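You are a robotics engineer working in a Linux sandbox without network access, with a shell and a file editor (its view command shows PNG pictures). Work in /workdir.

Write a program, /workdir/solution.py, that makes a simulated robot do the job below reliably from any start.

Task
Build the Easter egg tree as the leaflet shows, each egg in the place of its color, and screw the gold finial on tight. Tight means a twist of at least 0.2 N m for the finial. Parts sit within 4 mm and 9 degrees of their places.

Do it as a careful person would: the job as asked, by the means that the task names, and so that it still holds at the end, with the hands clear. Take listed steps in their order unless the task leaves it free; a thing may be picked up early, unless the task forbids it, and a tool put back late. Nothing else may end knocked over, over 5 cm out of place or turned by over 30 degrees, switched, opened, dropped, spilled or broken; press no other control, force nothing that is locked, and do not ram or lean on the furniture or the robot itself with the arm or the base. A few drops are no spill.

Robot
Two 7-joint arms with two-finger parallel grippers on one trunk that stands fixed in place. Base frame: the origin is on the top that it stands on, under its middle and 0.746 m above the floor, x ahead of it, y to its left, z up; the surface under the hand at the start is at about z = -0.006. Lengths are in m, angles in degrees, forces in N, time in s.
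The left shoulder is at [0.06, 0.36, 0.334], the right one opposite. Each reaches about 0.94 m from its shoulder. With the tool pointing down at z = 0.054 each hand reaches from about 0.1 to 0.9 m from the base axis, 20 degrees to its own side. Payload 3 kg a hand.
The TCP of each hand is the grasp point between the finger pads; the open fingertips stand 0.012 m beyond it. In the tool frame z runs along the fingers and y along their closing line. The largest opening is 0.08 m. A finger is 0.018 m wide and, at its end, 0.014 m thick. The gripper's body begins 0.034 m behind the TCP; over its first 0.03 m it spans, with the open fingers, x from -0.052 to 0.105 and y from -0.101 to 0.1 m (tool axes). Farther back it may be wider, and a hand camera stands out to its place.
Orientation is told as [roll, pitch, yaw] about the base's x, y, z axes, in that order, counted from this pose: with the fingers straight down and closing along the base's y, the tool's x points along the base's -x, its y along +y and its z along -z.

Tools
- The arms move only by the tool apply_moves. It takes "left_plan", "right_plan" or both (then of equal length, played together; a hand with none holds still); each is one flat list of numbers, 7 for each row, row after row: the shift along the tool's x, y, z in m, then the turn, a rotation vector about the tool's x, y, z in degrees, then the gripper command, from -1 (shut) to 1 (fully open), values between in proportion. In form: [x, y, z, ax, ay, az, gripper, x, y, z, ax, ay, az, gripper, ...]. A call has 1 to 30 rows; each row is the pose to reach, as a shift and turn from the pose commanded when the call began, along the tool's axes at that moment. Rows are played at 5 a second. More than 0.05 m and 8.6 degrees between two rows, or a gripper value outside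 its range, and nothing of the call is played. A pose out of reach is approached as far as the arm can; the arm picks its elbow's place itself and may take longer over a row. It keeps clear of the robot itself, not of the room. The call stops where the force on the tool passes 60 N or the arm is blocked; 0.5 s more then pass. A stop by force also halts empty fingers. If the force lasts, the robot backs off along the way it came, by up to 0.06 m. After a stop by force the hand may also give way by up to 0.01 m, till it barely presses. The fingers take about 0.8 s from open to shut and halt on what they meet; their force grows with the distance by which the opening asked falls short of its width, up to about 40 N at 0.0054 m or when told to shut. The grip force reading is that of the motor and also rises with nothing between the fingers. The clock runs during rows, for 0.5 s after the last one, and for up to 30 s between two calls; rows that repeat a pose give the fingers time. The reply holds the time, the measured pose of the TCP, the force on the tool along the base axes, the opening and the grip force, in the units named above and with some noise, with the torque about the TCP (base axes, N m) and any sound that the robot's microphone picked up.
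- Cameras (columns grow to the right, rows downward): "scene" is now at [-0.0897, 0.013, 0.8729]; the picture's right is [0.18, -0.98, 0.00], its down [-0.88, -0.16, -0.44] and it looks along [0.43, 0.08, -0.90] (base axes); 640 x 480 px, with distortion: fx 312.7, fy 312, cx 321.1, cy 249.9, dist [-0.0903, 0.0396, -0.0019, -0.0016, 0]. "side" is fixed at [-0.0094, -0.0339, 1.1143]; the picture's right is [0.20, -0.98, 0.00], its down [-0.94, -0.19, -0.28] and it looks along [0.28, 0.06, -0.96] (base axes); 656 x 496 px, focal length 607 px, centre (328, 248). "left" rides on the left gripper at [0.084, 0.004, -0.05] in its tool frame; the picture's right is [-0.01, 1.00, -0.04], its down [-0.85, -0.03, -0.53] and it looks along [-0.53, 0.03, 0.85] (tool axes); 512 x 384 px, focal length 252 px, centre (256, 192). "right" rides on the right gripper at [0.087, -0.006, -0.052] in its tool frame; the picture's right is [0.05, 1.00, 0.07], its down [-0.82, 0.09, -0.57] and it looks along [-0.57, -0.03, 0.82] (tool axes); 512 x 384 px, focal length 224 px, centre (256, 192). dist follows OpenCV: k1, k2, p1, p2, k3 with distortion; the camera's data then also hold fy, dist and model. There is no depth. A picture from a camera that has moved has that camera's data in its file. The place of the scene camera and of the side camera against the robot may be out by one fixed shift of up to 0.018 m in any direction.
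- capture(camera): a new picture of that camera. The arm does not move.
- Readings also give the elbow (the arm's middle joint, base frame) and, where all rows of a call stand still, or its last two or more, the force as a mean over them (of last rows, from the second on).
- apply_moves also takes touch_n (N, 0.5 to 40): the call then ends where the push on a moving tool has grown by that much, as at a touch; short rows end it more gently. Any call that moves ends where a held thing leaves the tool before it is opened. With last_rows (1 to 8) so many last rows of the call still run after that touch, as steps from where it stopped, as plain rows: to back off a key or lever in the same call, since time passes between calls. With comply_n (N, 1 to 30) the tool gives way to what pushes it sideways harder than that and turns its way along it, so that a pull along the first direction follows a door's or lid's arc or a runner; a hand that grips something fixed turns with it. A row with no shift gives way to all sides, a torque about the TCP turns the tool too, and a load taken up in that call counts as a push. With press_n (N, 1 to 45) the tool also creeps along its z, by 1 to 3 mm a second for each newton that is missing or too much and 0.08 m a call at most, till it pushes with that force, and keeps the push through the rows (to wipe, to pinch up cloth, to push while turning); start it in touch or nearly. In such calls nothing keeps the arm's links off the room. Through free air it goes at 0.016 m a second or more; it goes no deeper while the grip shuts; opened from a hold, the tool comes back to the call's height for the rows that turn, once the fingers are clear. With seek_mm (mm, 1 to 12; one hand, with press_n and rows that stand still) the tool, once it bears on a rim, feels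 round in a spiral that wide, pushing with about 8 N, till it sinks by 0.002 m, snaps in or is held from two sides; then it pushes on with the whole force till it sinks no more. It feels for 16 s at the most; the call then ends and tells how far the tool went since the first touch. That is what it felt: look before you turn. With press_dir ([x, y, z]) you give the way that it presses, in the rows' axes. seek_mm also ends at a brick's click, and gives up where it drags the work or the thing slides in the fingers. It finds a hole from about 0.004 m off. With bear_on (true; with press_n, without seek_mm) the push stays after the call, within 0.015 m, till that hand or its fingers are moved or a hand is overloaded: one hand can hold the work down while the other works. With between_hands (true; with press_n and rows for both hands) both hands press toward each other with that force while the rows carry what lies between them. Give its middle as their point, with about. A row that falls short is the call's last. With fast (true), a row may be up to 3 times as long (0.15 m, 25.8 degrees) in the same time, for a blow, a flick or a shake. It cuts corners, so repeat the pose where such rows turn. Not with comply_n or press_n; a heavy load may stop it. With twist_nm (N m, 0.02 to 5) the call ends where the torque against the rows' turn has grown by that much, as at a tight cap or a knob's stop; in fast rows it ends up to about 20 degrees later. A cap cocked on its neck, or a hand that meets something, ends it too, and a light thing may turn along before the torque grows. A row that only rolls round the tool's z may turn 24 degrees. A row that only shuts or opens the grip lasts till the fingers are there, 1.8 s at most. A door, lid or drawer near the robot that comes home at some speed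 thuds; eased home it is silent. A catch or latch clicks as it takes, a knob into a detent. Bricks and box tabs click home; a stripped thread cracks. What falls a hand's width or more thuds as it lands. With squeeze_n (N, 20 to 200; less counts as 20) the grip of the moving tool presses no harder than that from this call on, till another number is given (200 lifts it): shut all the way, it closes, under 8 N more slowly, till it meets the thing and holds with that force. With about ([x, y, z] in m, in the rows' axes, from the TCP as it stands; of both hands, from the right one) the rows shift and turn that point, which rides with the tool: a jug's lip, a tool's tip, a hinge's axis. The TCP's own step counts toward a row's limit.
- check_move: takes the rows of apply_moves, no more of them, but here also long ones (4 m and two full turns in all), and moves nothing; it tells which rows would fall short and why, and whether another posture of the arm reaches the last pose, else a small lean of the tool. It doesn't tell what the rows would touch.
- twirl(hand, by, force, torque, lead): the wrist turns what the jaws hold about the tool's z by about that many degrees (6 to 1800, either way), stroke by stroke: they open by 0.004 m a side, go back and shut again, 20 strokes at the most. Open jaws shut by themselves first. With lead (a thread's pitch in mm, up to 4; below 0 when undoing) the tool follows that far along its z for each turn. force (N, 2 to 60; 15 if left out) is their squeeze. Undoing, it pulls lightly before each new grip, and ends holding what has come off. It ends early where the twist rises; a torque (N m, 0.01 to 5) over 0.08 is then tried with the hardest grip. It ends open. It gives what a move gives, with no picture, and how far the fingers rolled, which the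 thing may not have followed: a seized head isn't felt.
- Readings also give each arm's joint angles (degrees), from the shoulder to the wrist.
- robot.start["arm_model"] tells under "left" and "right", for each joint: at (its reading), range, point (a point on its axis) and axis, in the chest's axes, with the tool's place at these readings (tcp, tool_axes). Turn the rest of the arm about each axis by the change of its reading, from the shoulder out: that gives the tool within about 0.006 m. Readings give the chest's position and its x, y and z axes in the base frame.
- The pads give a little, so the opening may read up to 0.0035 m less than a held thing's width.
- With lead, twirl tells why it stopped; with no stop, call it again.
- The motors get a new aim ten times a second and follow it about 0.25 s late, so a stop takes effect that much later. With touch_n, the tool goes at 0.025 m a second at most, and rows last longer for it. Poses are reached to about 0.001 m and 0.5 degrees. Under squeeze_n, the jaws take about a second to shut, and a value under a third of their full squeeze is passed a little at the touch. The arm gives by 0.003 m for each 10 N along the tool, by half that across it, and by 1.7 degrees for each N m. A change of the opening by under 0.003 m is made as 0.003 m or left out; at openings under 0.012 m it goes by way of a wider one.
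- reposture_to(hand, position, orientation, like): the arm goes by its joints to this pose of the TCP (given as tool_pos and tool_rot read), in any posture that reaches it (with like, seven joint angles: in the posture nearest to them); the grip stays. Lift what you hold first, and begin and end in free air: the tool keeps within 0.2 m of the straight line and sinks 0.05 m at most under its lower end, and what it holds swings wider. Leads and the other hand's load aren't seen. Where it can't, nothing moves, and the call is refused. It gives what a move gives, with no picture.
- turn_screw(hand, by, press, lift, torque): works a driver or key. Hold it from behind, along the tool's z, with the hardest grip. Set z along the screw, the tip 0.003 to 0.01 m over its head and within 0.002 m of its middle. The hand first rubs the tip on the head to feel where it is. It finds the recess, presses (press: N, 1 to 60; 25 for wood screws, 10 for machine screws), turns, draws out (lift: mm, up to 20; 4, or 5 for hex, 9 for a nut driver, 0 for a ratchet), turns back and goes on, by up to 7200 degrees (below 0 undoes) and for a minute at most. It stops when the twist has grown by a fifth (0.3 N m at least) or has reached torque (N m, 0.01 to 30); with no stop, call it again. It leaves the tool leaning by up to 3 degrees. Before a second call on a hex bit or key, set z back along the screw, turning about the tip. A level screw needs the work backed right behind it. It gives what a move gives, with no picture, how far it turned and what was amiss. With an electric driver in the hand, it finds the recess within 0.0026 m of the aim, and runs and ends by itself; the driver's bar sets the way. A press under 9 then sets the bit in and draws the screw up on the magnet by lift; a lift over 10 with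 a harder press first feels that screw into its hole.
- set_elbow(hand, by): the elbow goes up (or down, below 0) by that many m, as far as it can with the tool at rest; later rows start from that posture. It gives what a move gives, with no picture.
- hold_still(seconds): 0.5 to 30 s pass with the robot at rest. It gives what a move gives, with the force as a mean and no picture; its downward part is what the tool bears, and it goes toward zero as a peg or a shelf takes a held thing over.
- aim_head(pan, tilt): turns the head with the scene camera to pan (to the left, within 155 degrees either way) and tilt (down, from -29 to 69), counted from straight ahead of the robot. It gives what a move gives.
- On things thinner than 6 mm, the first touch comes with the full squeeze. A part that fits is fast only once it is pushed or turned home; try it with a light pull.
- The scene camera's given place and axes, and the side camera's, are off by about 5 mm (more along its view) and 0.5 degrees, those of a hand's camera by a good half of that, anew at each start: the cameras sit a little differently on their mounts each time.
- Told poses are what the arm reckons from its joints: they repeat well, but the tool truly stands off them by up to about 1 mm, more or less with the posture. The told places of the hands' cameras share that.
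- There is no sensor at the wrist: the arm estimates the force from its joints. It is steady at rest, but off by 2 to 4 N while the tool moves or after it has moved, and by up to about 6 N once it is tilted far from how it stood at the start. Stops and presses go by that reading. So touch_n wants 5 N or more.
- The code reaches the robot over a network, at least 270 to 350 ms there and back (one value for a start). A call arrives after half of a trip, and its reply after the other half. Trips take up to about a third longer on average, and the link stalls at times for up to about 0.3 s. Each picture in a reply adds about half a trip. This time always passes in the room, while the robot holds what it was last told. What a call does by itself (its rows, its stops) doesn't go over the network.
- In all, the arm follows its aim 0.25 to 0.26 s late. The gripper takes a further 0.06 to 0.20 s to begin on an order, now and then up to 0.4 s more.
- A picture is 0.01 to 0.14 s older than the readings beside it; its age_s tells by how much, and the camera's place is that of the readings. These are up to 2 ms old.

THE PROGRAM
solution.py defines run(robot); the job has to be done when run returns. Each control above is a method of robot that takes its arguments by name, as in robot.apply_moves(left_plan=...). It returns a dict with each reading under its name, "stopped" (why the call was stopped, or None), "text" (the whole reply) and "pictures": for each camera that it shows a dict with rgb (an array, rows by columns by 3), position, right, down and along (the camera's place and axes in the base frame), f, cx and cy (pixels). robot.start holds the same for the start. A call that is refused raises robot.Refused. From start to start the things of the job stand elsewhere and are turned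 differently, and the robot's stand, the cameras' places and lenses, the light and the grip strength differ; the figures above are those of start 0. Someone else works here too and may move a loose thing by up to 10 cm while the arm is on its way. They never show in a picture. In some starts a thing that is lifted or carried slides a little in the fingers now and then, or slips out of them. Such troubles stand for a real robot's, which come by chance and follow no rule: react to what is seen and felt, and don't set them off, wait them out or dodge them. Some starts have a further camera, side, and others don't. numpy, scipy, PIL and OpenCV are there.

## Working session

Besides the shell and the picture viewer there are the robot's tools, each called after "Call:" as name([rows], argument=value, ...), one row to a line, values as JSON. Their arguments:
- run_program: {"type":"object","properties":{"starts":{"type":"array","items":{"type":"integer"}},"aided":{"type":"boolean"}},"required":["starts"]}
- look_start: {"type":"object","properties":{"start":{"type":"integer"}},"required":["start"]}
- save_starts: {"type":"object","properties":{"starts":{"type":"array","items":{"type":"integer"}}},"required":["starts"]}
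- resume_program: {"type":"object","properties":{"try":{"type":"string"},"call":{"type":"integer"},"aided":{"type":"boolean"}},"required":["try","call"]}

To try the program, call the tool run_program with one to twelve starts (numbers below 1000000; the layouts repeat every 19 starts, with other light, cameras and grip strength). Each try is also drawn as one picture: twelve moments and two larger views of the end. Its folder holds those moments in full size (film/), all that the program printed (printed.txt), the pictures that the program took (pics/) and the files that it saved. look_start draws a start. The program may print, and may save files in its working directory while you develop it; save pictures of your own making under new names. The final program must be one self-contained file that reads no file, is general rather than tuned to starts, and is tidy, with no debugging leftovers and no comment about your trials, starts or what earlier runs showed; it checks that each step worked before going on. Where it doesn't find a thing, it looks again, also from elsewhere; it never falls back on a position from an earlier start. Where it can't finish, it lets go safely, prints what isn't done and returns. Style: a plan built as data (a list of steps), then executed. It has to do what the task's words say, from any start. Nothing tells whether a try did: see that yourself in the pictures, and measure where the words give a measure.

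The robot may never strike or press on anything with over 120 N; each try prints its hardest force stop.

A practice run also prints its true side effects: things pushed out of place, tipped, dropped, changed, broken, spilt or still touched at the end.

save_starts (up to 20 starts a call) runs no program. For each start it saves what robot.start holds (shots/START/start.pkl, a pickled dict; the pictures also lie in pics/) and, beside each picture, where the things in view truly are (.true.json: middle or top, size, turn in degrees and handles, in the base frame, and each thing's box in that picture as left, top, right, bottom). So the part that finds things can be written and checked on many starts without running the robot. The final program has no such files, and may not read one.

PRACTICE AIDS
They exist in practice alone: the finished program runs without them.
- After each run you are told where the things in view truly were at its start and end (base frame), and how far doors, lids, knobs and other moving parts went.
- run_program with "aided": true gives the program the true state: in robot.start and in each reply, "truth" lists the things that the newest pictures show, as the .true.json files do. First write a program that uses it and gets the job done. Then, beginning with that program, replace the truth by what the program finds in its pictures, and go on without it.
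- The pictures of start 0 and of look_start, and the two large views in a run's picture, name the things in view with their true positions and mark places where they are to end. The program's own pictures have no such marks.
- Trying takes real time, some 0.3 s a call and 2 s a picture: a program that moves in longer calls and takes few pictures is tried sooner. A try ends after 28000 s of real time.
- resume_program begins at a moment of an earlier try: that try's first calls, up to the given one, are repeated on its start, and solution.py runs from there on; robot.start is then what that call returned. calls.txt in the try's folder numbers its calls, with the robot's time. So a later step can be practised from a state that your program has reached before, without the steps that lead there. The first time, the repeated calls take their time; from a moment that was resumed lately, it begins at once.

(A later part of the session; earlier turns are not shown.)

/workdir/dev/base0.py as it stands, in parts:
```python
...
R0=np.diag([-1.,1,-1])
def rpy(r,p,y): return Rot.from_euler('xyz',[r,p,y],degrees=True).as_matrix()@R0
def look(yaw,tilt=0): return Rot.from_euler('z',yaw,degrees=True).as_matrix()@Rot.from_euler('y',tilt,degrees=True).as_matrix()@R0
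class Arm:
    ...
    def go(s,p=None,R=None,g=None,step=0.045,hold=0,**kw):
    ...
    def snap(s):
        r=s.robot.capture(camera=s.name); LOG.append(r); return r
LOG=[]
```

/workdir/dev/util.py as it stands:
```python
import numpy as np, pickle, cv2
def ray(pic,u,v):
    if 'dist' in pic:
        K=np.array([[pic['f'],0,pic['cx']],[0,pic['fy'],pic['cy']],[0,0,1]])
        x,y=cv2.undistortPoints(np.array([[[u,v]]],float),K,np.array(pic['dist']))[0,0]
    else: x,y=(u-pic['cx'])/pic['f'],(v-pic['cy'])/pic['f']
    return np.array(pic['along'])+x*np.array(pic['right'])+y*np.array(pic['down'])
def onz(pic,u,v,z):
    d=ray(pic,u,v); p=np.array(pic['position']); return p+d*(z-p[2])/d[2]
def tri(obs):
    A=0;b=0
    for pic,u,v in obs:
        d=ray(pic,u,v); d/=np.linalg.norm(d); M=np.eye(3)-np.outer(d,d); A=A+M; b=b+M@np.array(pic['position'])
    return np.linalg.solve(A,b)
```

View /workdir/view/a.png

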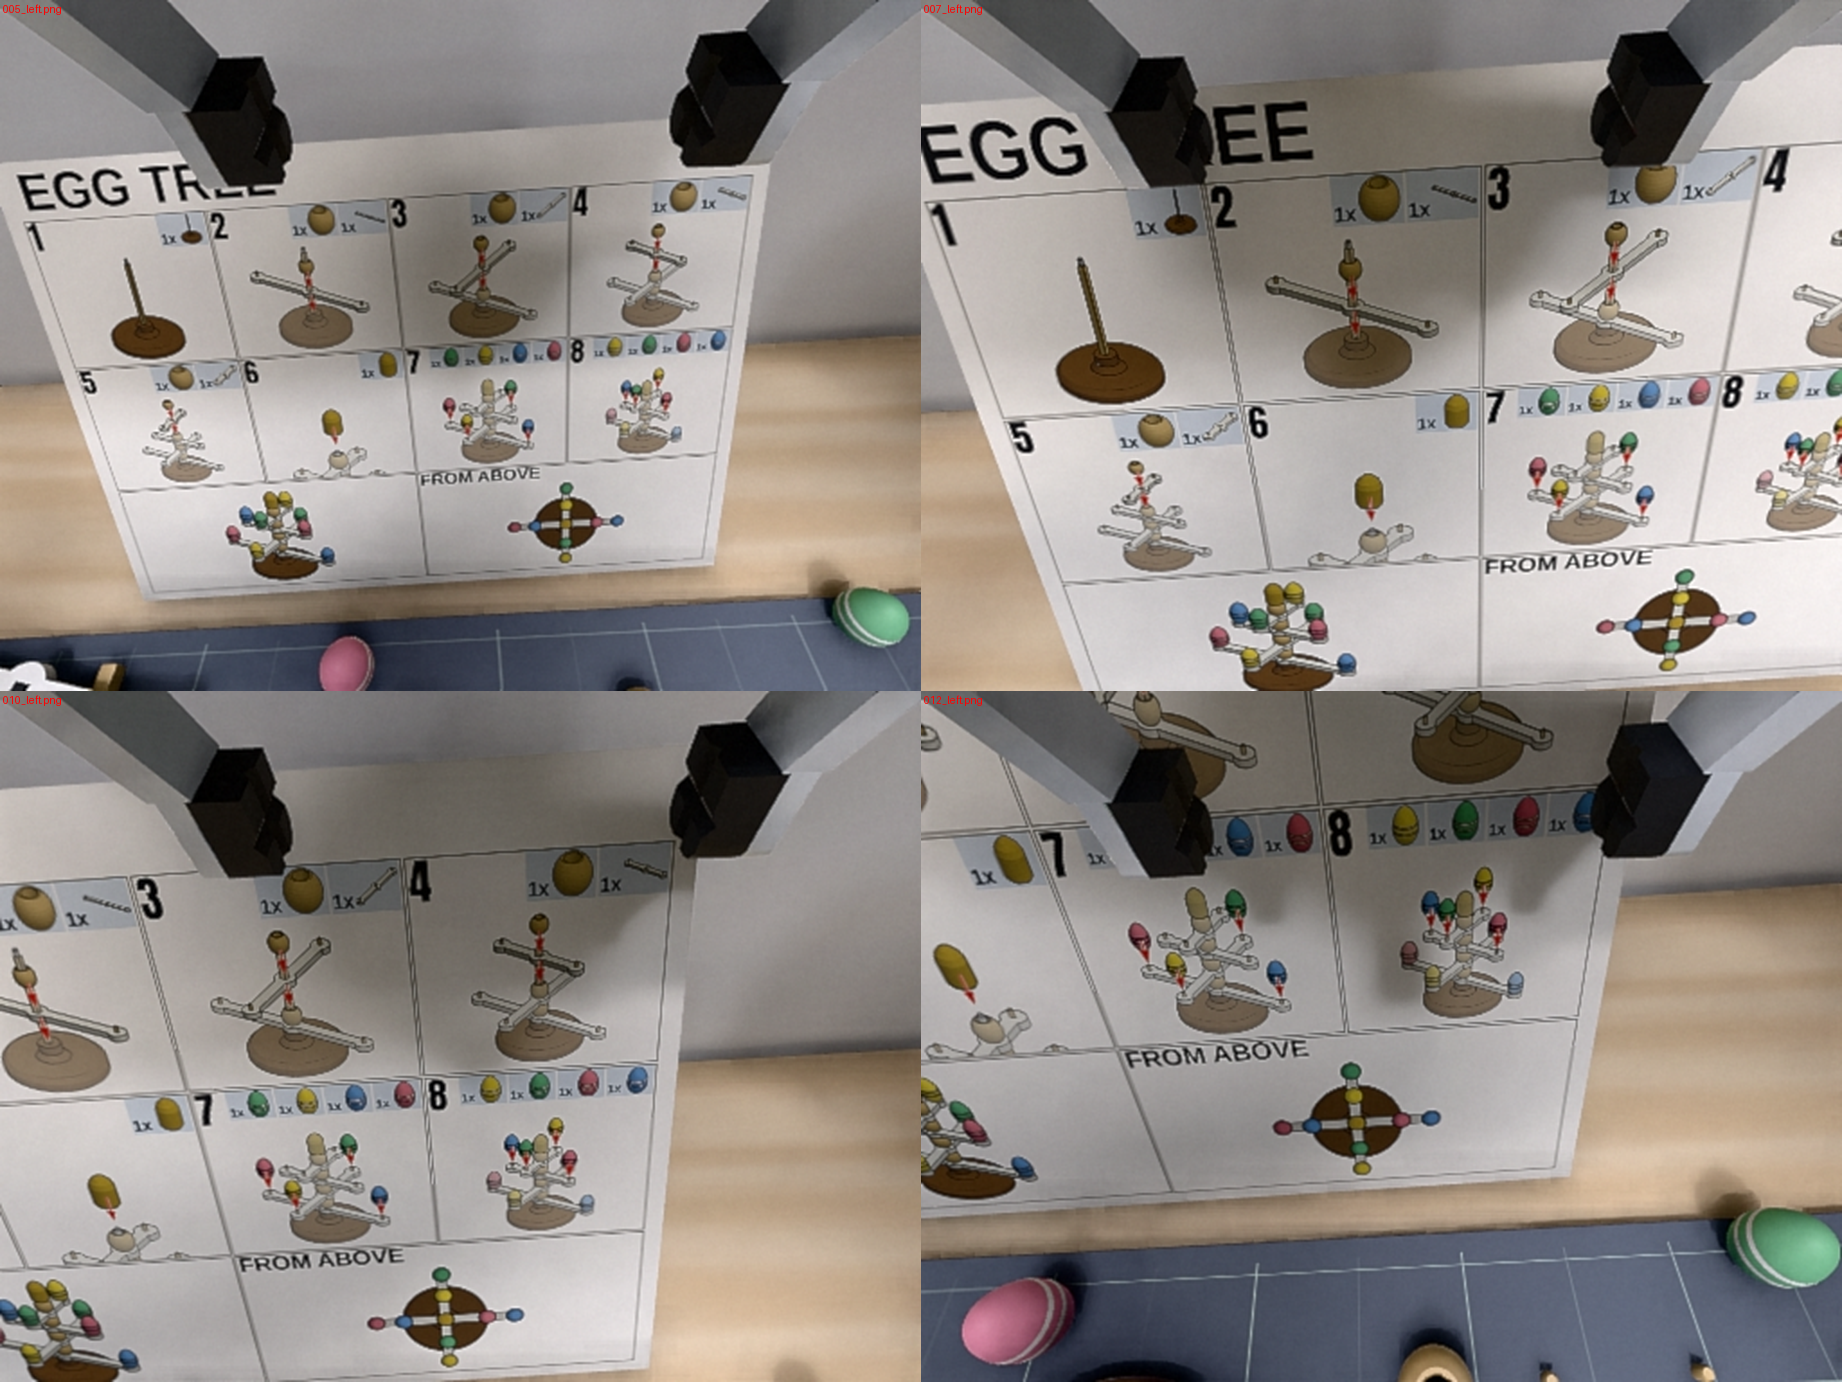

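View /workdir/view/b.png

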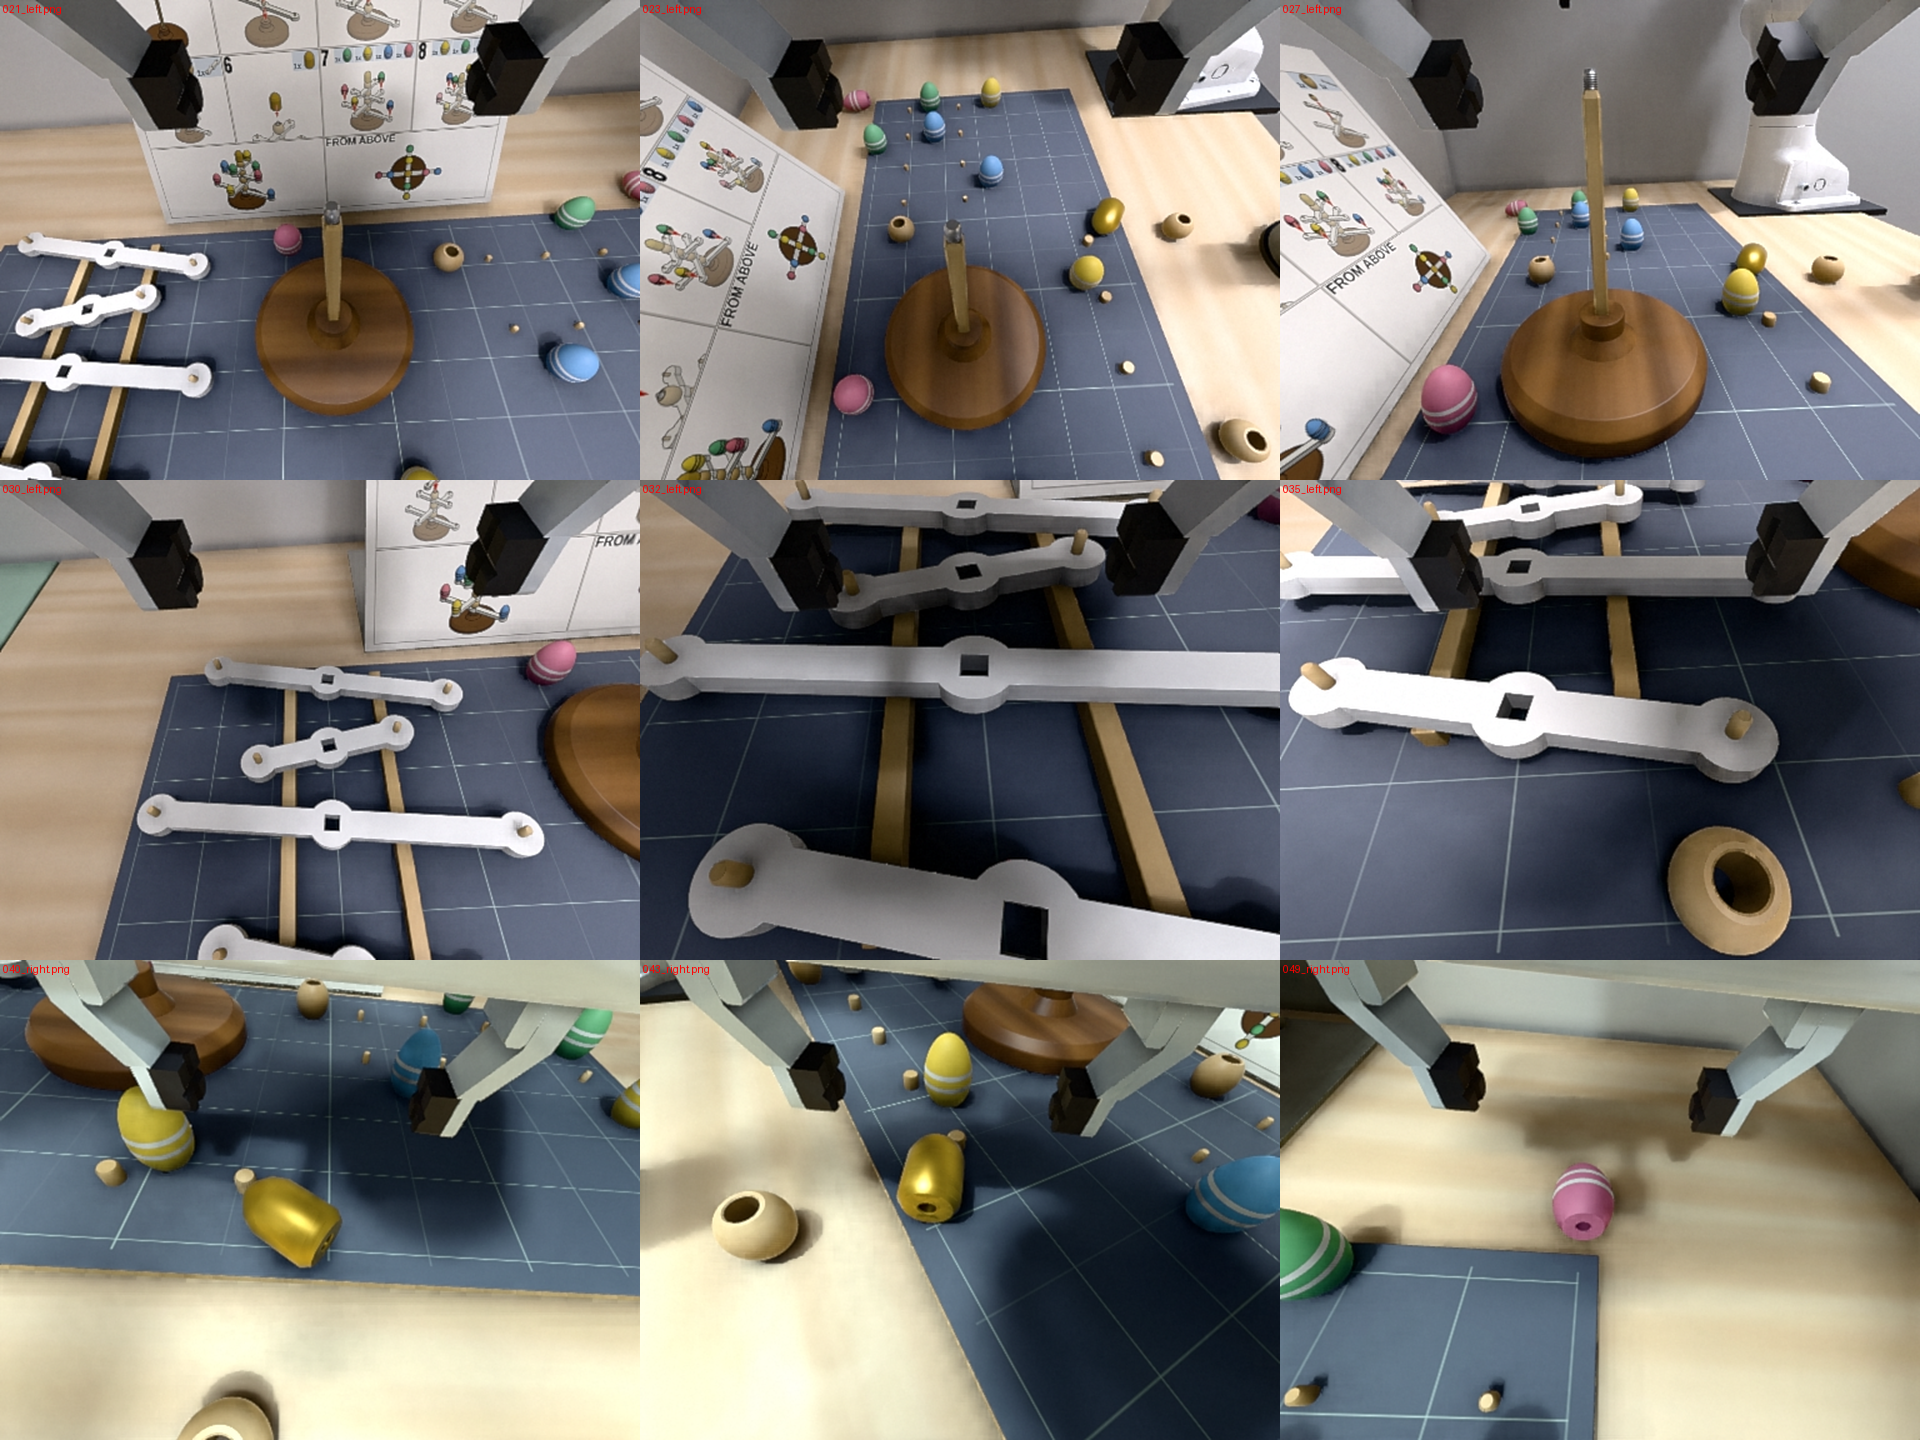

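```bash
cd /workdir; cat >> dev/util.py <<'EOF'
def proj(pic,P):
    d=np.asarray(P)-np.array(pic['position']); z=d@np.array(pic['along']); x=d@np.array(pic['right'])/z; y=d@np.array(pic['down'])/z
    if 'dist' in pic:
        k1,k2,p1,p2,k3=pic['dist']; r2=x*x+y*y; k=1+k1*r2+k2*r2**2+k3*r2**3
        x,y=x*k+2*p1*x*y+p2*(r2+2*x*x),y*k+p1*(r2+2*y*y)+2*p2*x*y
    return np.stack([pic['cx']+pic['f']*x,pic['cy']+pic.get('fy',pic['f'])*y],-1)
def loadpic(path):
    import json
    d=json.load(open(path[:-4]+'.json')); d={k:(np.array(v) if isinstance(v,list) else v) for k,v in d.items()}
    d['rgb']=cv2.imread(path)[:,:,::-1].copy(); return d
def save(path,rgb,scale=1):
    if scale!=1: rgb=cv2.resize(rgb,None,fx=scale,fy=scale,interpolation=cv2.INTER_CUBIC)
    cv2.imwrite(path,np.ascontiguousarray(rgb[:,:,::-1]) if rgb.ndim==3 else rgb)
EOF
python3 -c "
from dev.util import *
rows=[]
for i in range(9):
    s=pickle.load(open(f'shots/{i}/start.pkl','rb'));p=s['pictures']['side']
    a,b=np.meshgrid(np.linspace(0.36,-0.24,600),np.linspace(0.36,-0.09,450))
    P=np.stack([0.55+b*0.57,a,b*0.82],-1)
    uv=proj(p,P).astype(np.float32)
    rows.append(cv2.remap(p['rgb'],uv[...,0],uv[...,1],cv2.INTER_CUBIC))
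save('view/a.png',np.vstack([np.hstack(rows[k:k+3]) for k in (0,3,6)]))
"
```

```text
(no output)
```

View /workdir/view/a.png

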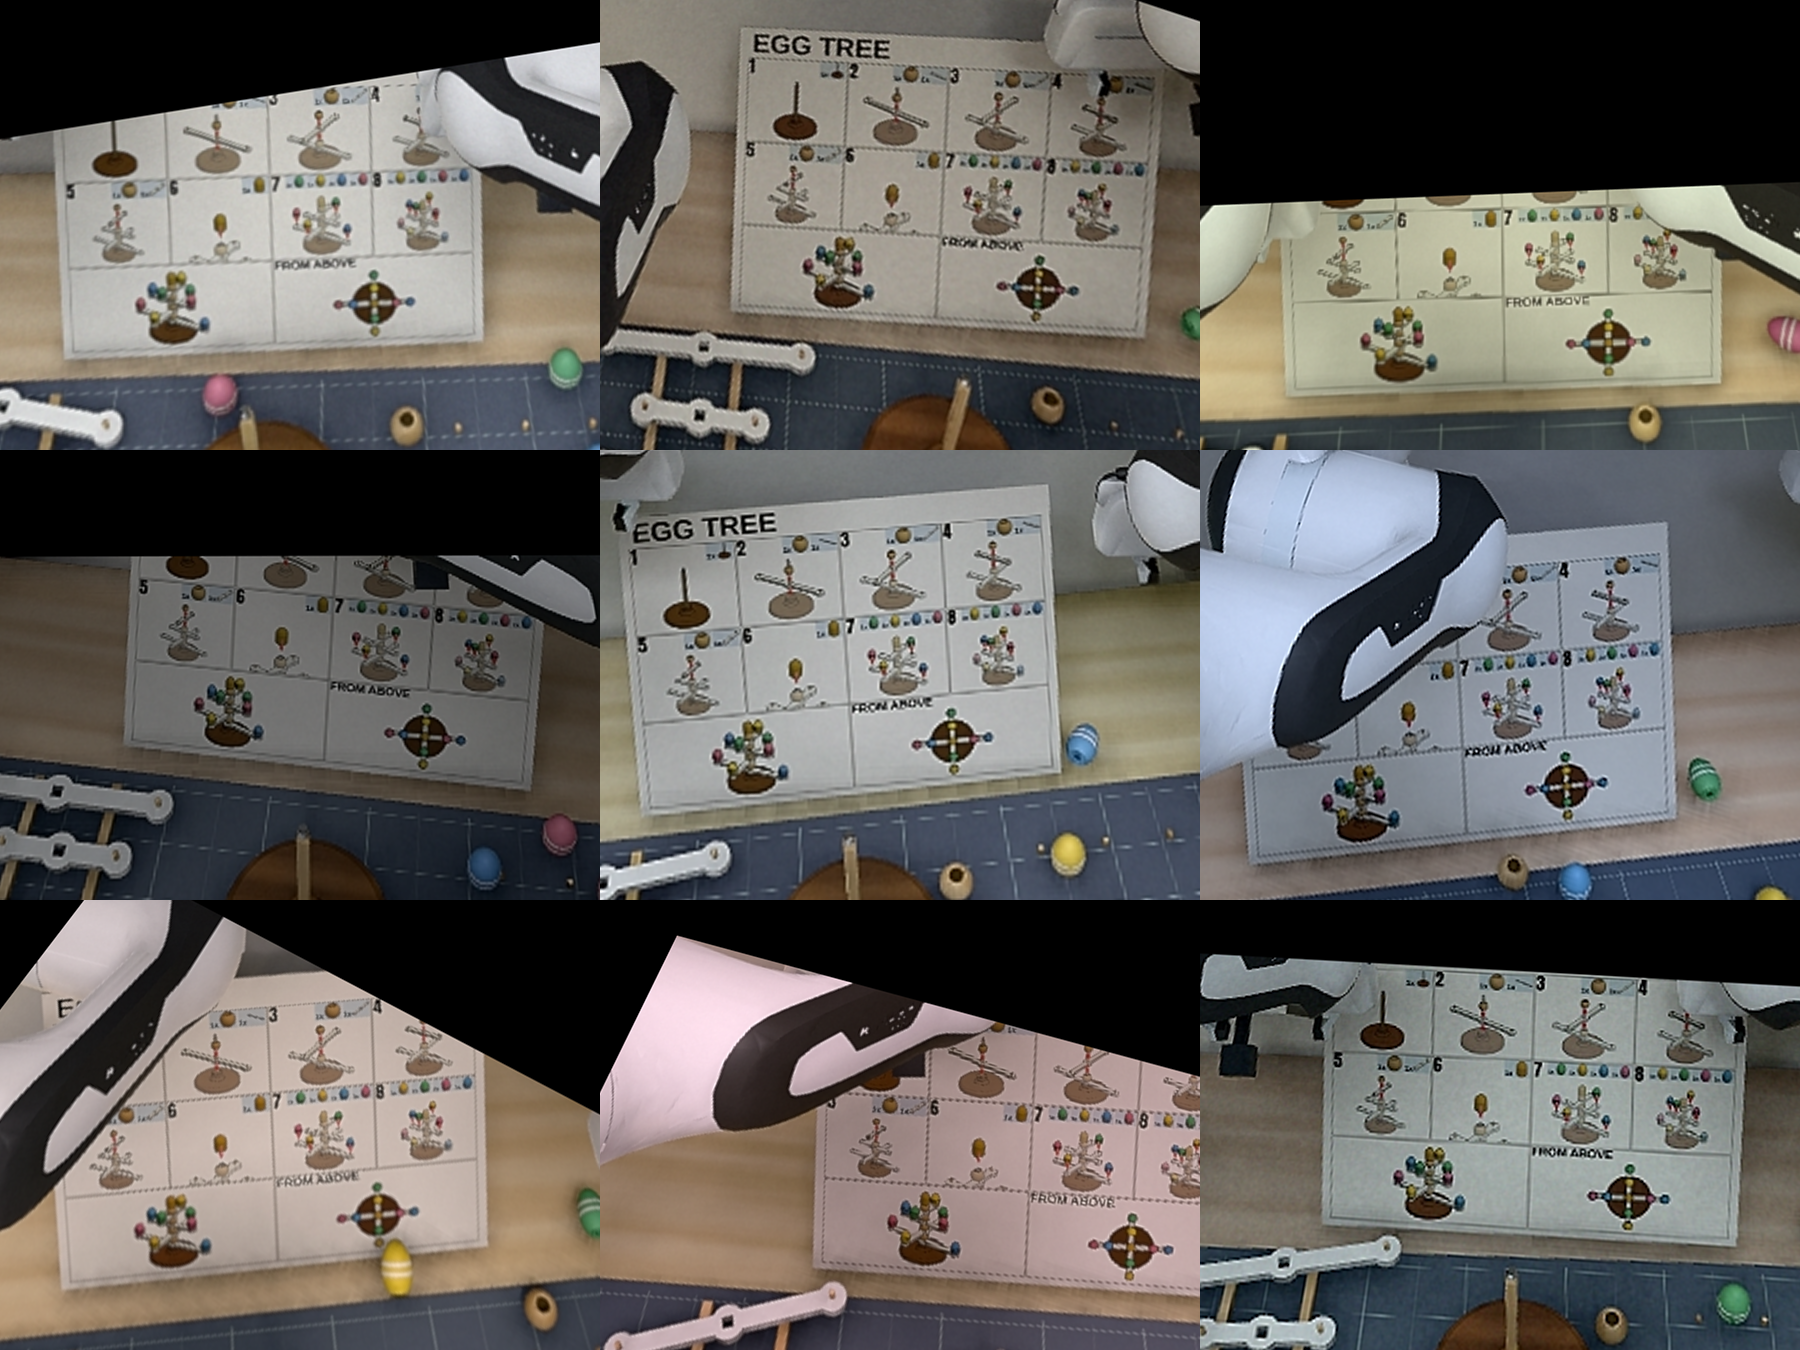

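```bash
cd /workdir; python3 -c "
from dev.util import *
rows=[]
for i in range(9):
    s=pickle.load(open(f'shots/{i}/start.pkl','rb'));p=s['pictures']['scene']
    a,b=np.meshgrid(0.6-0.002*np.arange(640),0.9-0.002*np.arange(520))
    P=np.stack([b,a,b*0-0.005],-1)
    uv=proj(p,P).astype(np.float32)
    im=cv2.remap(p['rgb'],uv[...,0],uv[...,1],cv2.INTER_CUBIC)
    for x in np.arange(0,0.9,0.1):
        for y in np.arange(-0.6,0.6,0.1):
            cv2.circle(im,(int(round((0.6-y)/0.002)),int(round((0.9-x)/0.002))),2 if abs(y)<0.01 or abs(y+0.5)<0.01 else 1,(255,0,0),-1)
    rows.append(im)
save('view/a.png',np.vstack([np.hstack(rows[k:k+3]) for k in (0,3,6)]))
"
```

```text
(no output)
```

View /workdir/view/a.png

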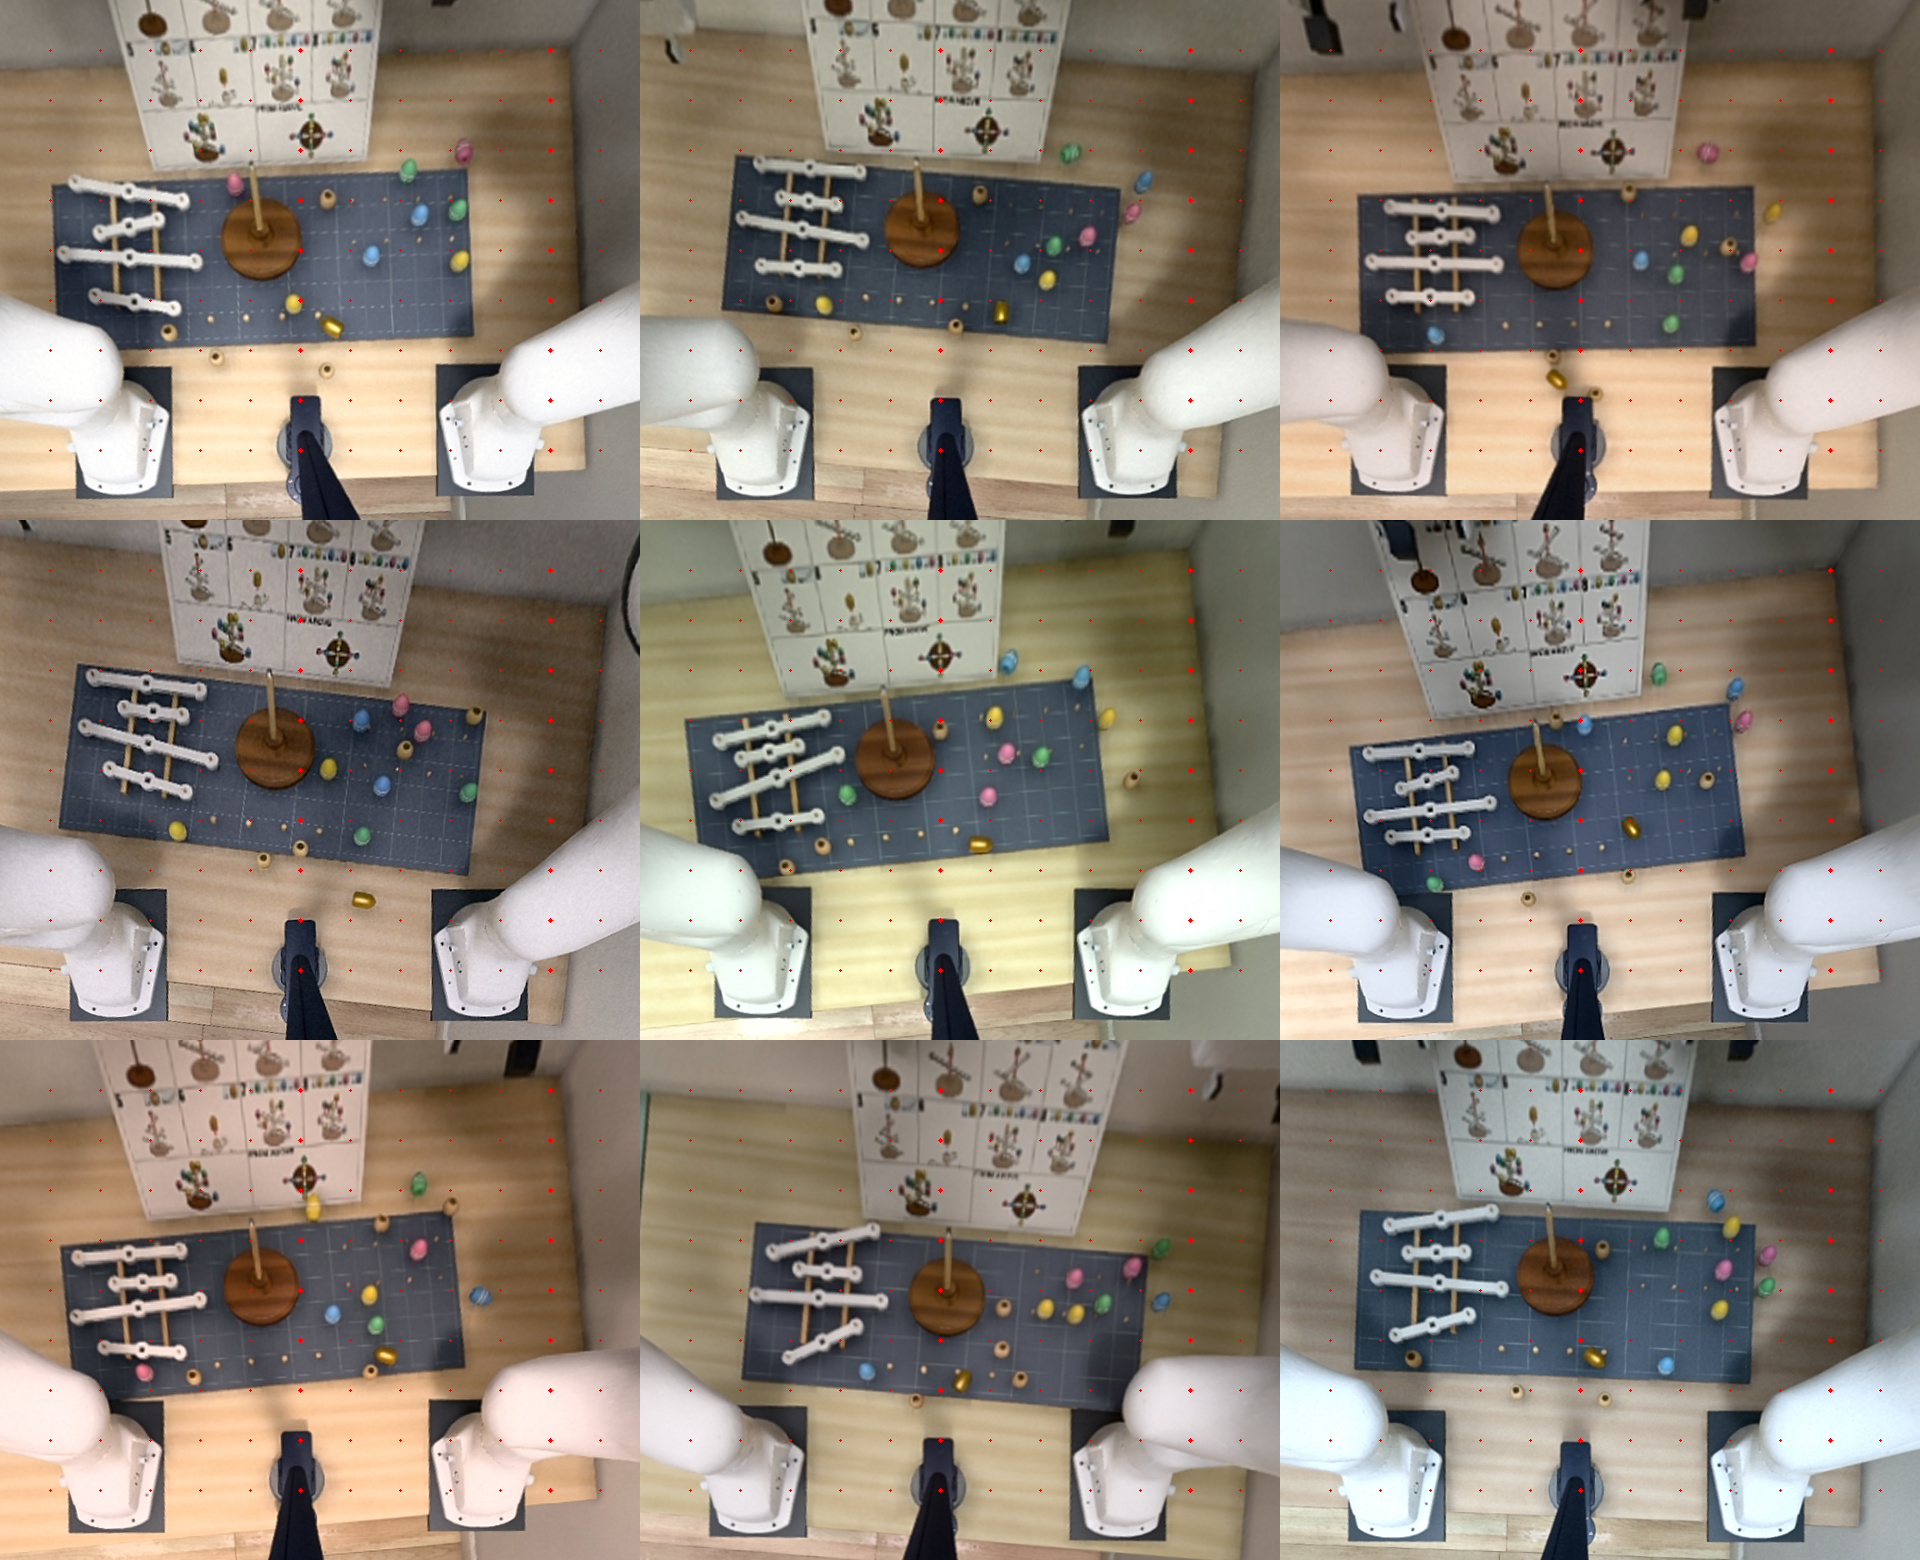

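```bash
cd /workdir; cat >> dev/base0.py <<'EOF'
class Kin:
    def __init__(s,st,name):
        m=st['arm_model'][name]; s.at=np.radians(m['at']); s.lo,s.hi=np.radians(m['range']).T
        s.pt=np.array(m['point'])+st['chest position']; s.ax=np.array(m['axis']); s.ax/=np.linalg.norm(s.ax,axis=1)[:,None]
        s.tcp=np.array(m['tcp'])+st['chest position']; s.R=Rot.from_matrix(np.array(m['tool_axes']).T).as_matrix()
    def fk(s,q):
        R=np.eye(3); t=np.zeros(3); A=[];P=[]
        Rs=Rot.from_rotvec(s.ax*(q-s.at)[:,None]).as_matrix()
        for i in range(7):
            A.append(R@s.ax[i]); P.append(R@s.pt[i]+t)
            t=t+R@(s.pt[i]-Rs[i]@s.pt[i]); R=R@Rs[i]
        p=R@s.tcp+t; A=np.array(A); P=np.array(P)
        return p,R@s.R,np.vstack([np.cross(A,p-P).T,A.T]),P
    def ik(s,p,R,q,pref=None,n=200):
        q=q.copy()
        for k in range(n):
            pp,RR,J,_=s.fk(q); e=np.r_[p-pp,Rot.from_matrix(R@RR.T).as_rotvec()]
            Ji=J.T@np.linalg.inv(J@J.T+1e-5*np.eye(6)); d=Ji@e
            if pref is not None and k<n-20: d+=(np.eye(7)-Ji@J)@(pref-q)*0.1
            q=np.clip(q+d*min(1,0.2/(abs(d).max()+1e-9)),s.lo+0.02,s.hi-0.02)
        return q,np.abs(e).max()
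def repost(A,p,R,seed):
    K=Kin(A.robot.start,A.name); seed=np.radians(seed); q,e=K.ik(np.array(p),R,seed,seed)
    eul=Rot.from_matrix(R@R0).as_euler('xyz',degrees=True)
    t0=time.time()
    try: r=A.robot.reposture_to(hand=A.name,position=[float(v) for v in p],orientation=[float(v) for v in eul],like=[float(v) for v in np.degrees(q)])
    except A.robot.Refused as ex: print('REFUSED',ex); return
    A.p=np.array(r[A.name+'_tool_pos']); A.R=rpy(*r[A.name+'_tool_rot']); A.last=r
    print('repost t',r['t'],'real %.1f'%(time.time()-t0),'want',np.round(np.degrees(q),1),'%.1e'%e,'got',r[A.name+'_joint angles'],'err',np.round((A.p-p)*1000,1),r['stopped'],[l for l in r['text'].split('\n') if not l.startswith(('left_','right_','chest','head','t:'))])
    return r
EOF
cat dev/base0.py > solution.py; cat >> solution.py <<'EOF'
def run(robot):
    L=Arm(robot,'left'); R=Arm(robot,'right')
    print([m for m in dir(robot) if not m.startswith('_')])
    repost(L,[0.45,0.3,0.35],look(0),[0,-20,0,140,0,60,0])
    repost(R,[0.40,-0.15,0.35],look(0),[20,-20,0,140,0,60,0])
    repost(L,[0.40,0.12,0.45],look(-90,-55),[-10,-20,0,140,60,60,-90]); L.snap()
    repost(R,[0.40,-0.15,0.35],look(90),[20,-20,0,140,0,60,0]); L.snap()
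    repost(R,[0.40,-0.15,0.35],look(-60),[20,-20,0,140,0,60,0]); L.snap()
    repost(R,[0.40,-0.10,0.40],look(90,-60),[-10,-20,0,140,60,60,-90]); L.snap()
    for g in (1,0.5,0,-0.5,-1):
        R.go(g=g); R.snap()
    repost(L,[0.45,0.3,0.35],look(0),[0,-20,0,140,0,60,0])
    for tilt in (0,30,45,60,70,80,-20,-30):
        repost(R,[0.29,-0.2,0.15],look(-45 if tilt>0 else 0,tilt),[30,20,0,140,0,0,60])
        t0=time.time()
        R.go([0.29,-0.2,0.05])
        print('real',time.time()-t0); t0=time.time()
        r=R.go([0.29,-0.2,0.0],step=0.003,touch_n=6); print('TILT',tilt,r['right_tool_pos'],r['right_wrist_torque'])
        print('real',time.time()-t0); t0=time.time()
        robot.capture(camera='side')
        print('real',time.time()-t0); t0=time.time()
        R.go([0.29,-0.2,0.15])
    repost(R,[0.25,-0.1,0.2],look(90),[40,0,0,140,0,60,0])
    for p in ([0.098,-0.032,0.013],[0.17,0.288,0.024]):
      for yaw in (0,45,90,135,180):
        d=R.R.T@(np.array(p)-R.p); rv=Rot.from_matrix(R.R.T@look(yaw)).as_rotvec(degrees=True)
        r=robot.check_move(right_plan=[*(d-[0,0,0.1]),*rv,1,*d,*rv,1]); print(p,yaw,{k:v for k,v in r.items() if k not in('text','truth')})
    pickle.dump(LOG,open('log.pkl','wb'))
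EOF
cat > /tmp/t.py <<'EOF'
import sys; sys.path.insert(0,'/workdir')
from dev.base0 import *
st=pickle.load(open('/workdir/shots/0/start.pkl','rb'))
K=Kin(st,'right')
for tilt in (0,30,45,60,70,80,-20,-30):
    seed=np.radians([30,20,0,140,0,0,60])
    for z in (0.15,0.02):
        q,e=K.ik(np.array([0.29,-0.2,z]),look(-45 if tilt>0 else 0,tilt),seed,seed); print(tilt,np.round(np.degrees(q)),'%.1e'%e,np.round(K.fk(q)[3][[3,4,6]],2).tolist())
EOF
python3 /tmp/t.py
```

```text
0 [ 38. -27.  -4. 173.  -4.  29.  37.] 6.8e-02 [[0.01, -0.41, 0.65], [0.24, -0.24, 0.38], [0.32, -0.18, 0.28]]
0 [ 37.  15.  -5. 173. -10.  -7.  42.] 1.3e-16 [[0.19, -0.27, 0.62], [0.22, -0.26, 0.23], [0.29, -0.2, 0.12]]
30 [ 37. -19. -16. 169.  32.  46.  41.] 1.1e-16 [[0.05, -0.39, 0.66], [0.28, -0.27, 0.36], [0.33, -0.24, 0.24]]
30 [ 11.  15.  16. 161.  62.  28.  11.] 2.8e-16 [[0.21, -0.31, 0.62], [0.3, -0.23, 0.24], [0.33, -0.24, 0.11]]
45 [ 29. -10. -15. 163.  41.  60.  28.] 1.1e-16 [[0.09, -0.37, 0.66], [0.33, -0.29, 0.35], [0.34, -0.25, 0.22]]
45 [  2.  20.  14. 156.  54.  43.   9.] 3.1e-16 [[0.24, -0.33, 0.6], [0.34, -0.27, 0.23], [0.34, -0.25, 0.09]]
60 [ 18.   1. -10. 157.  46.  75.  18.] 1.7e-16 [[0.15, -0.35, 0.65], [0.37, -0.32, 0.33], [0.35, -0.26, 0.2]]
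60 [ -8.  28.  17. 150.  47.  56.   9.] 3.2e-16 [[0.28, -0.37, 0.57], [0.38, -0.31, 0.2], [0.35, -0.26, 0.07]]
70 [ 10.   8.  -5. 152.  47.  84.  14.] 2.7e-16 [[0.19, -0.35, 0.64], [0.39, -0.33, 0.3], [0.36, -0.27, 0.18]]
70 [-15.  35.  19. 145.  42.  64.   9.] 1.1e-16 [[0.3, -0.4, 0.55], [0.4, -0.33, 0.17], [0.36, -0.27, 0.05]]
80 [  1.  16.   1. 148.  46.  91.  12.] 2.2e-16 [[0.22, -0.35, 0.62], [0.41, -0.35, 0.27], [0.36, -0.27, 0.17]]
80 [-20.  42.  20. 140.  37.  71.  11.] 3.8e-16 [[0.32, -0.43, 0.51], [0.41, -0.35, 0.14], [0.36, -0.27, 0.04]]
-20 [ 34. -45.   2. 173. -29.  21.  61.] 2.5e-01 [[-0.08, -0.45, 0.61], [0.21, -0.25, 0.45], [0.3, -0.16, 0.4]]
-20 [ 64.  28. -12. 173.  17. -32.  39.] 3.5e-02 [[0.17, -0.17, 0.57], [0.17, -0.24, 0.19], [0.27, -0.18, 0.11]]
-30 [163.  42. -92. 173.  93.  11.  -7.] 1.8e-01 [[-0.11, -0.22, 0.57], [0.16, -0.17, 0.3], [0.29, -0.2, 0.25]]
-30 [ 88.  39. -25. 173.  17. -32.  56.] 1.2e-01 [[0.11, -0.1, 0.53], [0.15, -0.25, 0.17], [0.25, -0.19, 0.08]]
```

```bash
cd /workdir; cat > /tmp/t.py <<'EOF'
import sys; sys.path.insert(0,'/workdir')
from dev.base0 import *
st=pickle.load(open('/workdir/shots/0/start.pkl','rb'))
def show(n,p,R,seed):
    K=Kin(st,n); seed=np.radians(seed)
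    q,e=K.ik(np.array(p),R,seed,seed); print(n,np.round(np.degrees(q)),'%.1e'%e,np.round(K.fk(q)[3][[3,4,6]],2).tolist())
for tilt in (0,30,45,60,70,80,-20,-30):
    for z in (0.15,0.02):
        show('left',[0.40 if tilt>=0 else 0.55,0.58,z],look(0,tilt),[-30,20,0,140,0,0,-30])
show('left',[0.40,0.12,0.45],look(-90,-55),[-10,-20,0,140,60,60,-90])
show('right',[0.40,-0.15,0.35],look(90),[20,-20,0,140,0,60,0])
show('right',[0.40,-0.15,0.35],look(-60),[20,-20,0,140,0,60,90])
show('right',[0.40,-0.10,0.40],look(90,-60),[-10,-20,0,140,60,60,-90])
EOF
python3 /tmp/t.py
python3 - <<'EOF'
s=open('/workdir/solution.py').read()
a=s.index("        repost(R,[0.29,-0.2,0.15]"); b=s.index("    repost(R,[0.25,-0.1,0.2]")
s=s[:a]+'''        x=0.40 if tilt>=0 else 0.55
        repost(L,[x,0.58,0.15],look(0,tilt),[-30,20,0,140,0,0,-30])
        t0=time.time()
        L.go([x,0.58,0.05])
        print('real',time.time()-t0); t0=time.time()
        r=L.go([x,0.58,-0.005],step=0.003,touch_n=6); print('TILT',tilt,r['left_tool_pos'],r['left_wrist_torque'])
        print('real',time.time()-t0); t0=time.time()
        L.snap()
        print('real',time.time()-t0); t0=time.time()
        L.go([x,0.58,0.15])
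'''+s[b:]
s=s.replace("look(90),[20,-20,0,140,0,60,0]","look(90),[20,-20,0,140,0,60,-60]").replace("look(-60),[20,-20,0,140,0,60,0]","look(-60),[20,-20,0,140,0,60,90]").replace("[40,0,0,140,0,60,0]","[40,0,0,140,0,60,-40]")
open('/workdir/solution.py','w').write(s)
EOF
```

```text
left [-31.  -4.  -2. 155.  -0.  29. -33.] 3.3e-16 [[0.11, 0.39, 0.65], [0.33, 0.53, 0.36], [0.4, 0.58, 0.25]]
left [-33.  21.   0. 152.  -0.   7. -33.] 2.4e-16 [[0.22, 0.46, 0.6], [0.33, 0.53, 0.23], [0.4, 0.58, 0.12]]
left [-26.   8.  -2. 136. -15.  64. -18.] 2.2e-16 [[0.17, 0.42, 0.63], [0.43, 0.55, 0.37], [0.45, 0.58, 0.24]]
left [-19.  27.  -9. 134. -13.  46. -16.] 4.4e-16 [[0.26, 0.44, 0.58], [0.43, 0.56, 0.24], [0.45, 0.58, 0.11]]
left [-21.  17.  -4. 126. -17.  80. -16.] 1.1e-16 [[0.22, 0.43, 0.61], [0.49, 0.56, 0.36], [0.47, 0.58, 0.22]]
left [-16.  35.  -9. 123. -14.  65. -15.] 2.1e-16 [[0.29, 0.44, 0.55], [0.49, 0.56, 0.23], [0.47, 0.58, 0.09]]
left [-16.  27.  -7. 116. -17.  95. -16.] 1.1e-16 [[0.26, 0.43, 0.58], [0.54, 0.56, 0.33], [0.49, 0.58, 0.2]]
left [-13.  44. -10. 111. -14.  82. -15.] 9.6e-17 [[0.33, 0.44, 0.51], [0.54, 0.56, 0.2], [0.49, 0.58, 0.07]]
left [-13.  33.  -9. 109. -18. 104. -17.] 3.1e-16 [[0.29, 0.43, 0.55], [0.57, 0.55, 0.3], [0.49, 0.58, 0.18]]
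left [-11.  50. -11. 103. -14.  93. -16.] 2.3e-16 [[0.35, 0.43, 0.47], [0.57, 0.56, 0.17], [0.49, 0.58, 0.05]]
left [-10.  40. -12. 103. -19. 113. -19.] 2.5e-16 [[0.32, 0.42, 0.52], [0.59, 0.55, 0.27], [0.5, 0.58, 0.17]]
left [-10.  58. -12.  95. -15. 104. -17.] 2.2e-16 [[0.36, 0.43, 0.43], [0.59, 0.55, 0.14], [0.5, 0.58, 0.04]]
left [-42.  12.  19. 141.  24.  10. -47.] 2.2e-16 [[0.18, 0.44, 0.63], [0.42, 0.52, 0.32], [0.52, 0.58, 0.24]]
left [-46.  35.  18. 137.  -2.  -8. -30.] 2.4e-16 [[0.25, 0.52, 0.55], [0.41, 0.54, 0.19], [0.52, 0.58, 0.11]]
left [-79.  21.  50. 146.  -4.  -5. -30.] 4.2e-16 [[0.15, 0.51, 0.61], [0.38, 0.54, 0.29], [0.5, 0.58, 0.24]]
left [-53.  40.  21. 139. -15. -21. -24.] 3.3e-16 [[0.24, 0.55, 0.53], [0.38, 0.54, 0.16], [0.5, 0.58, 0.11]]
left [   6.  -37.    8.  147.   64.   70. -101.] 1.1e-16 [[-0.07, 0.36, 0.63], [0.31, 0.28, 0.58], [0.4, 0.2, 0.51]]
right [ 37. -27.  -5. 143.  -2.  64. -56.] 3.2e-16 [[0.01, -0.41, 0.65], [0.33, -0.2, 0.56], [0.4, -0.15, 0.45]]
right [ 26. -27.   5. 143.   3.  64.  90.] 3.3e-16 [[-0.01, -0.38, 0.65], [0.32, -0.19, 0.56], [0.4, -0.15, 0.45]]
right [   8.  -33.   10.  152.   74.   65. -110.] 2.2e-16 [[-0.05, -0.36, 0.64], [0.32, -0.26, 0.53], [0.4, -0.19, 0.45]]
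```

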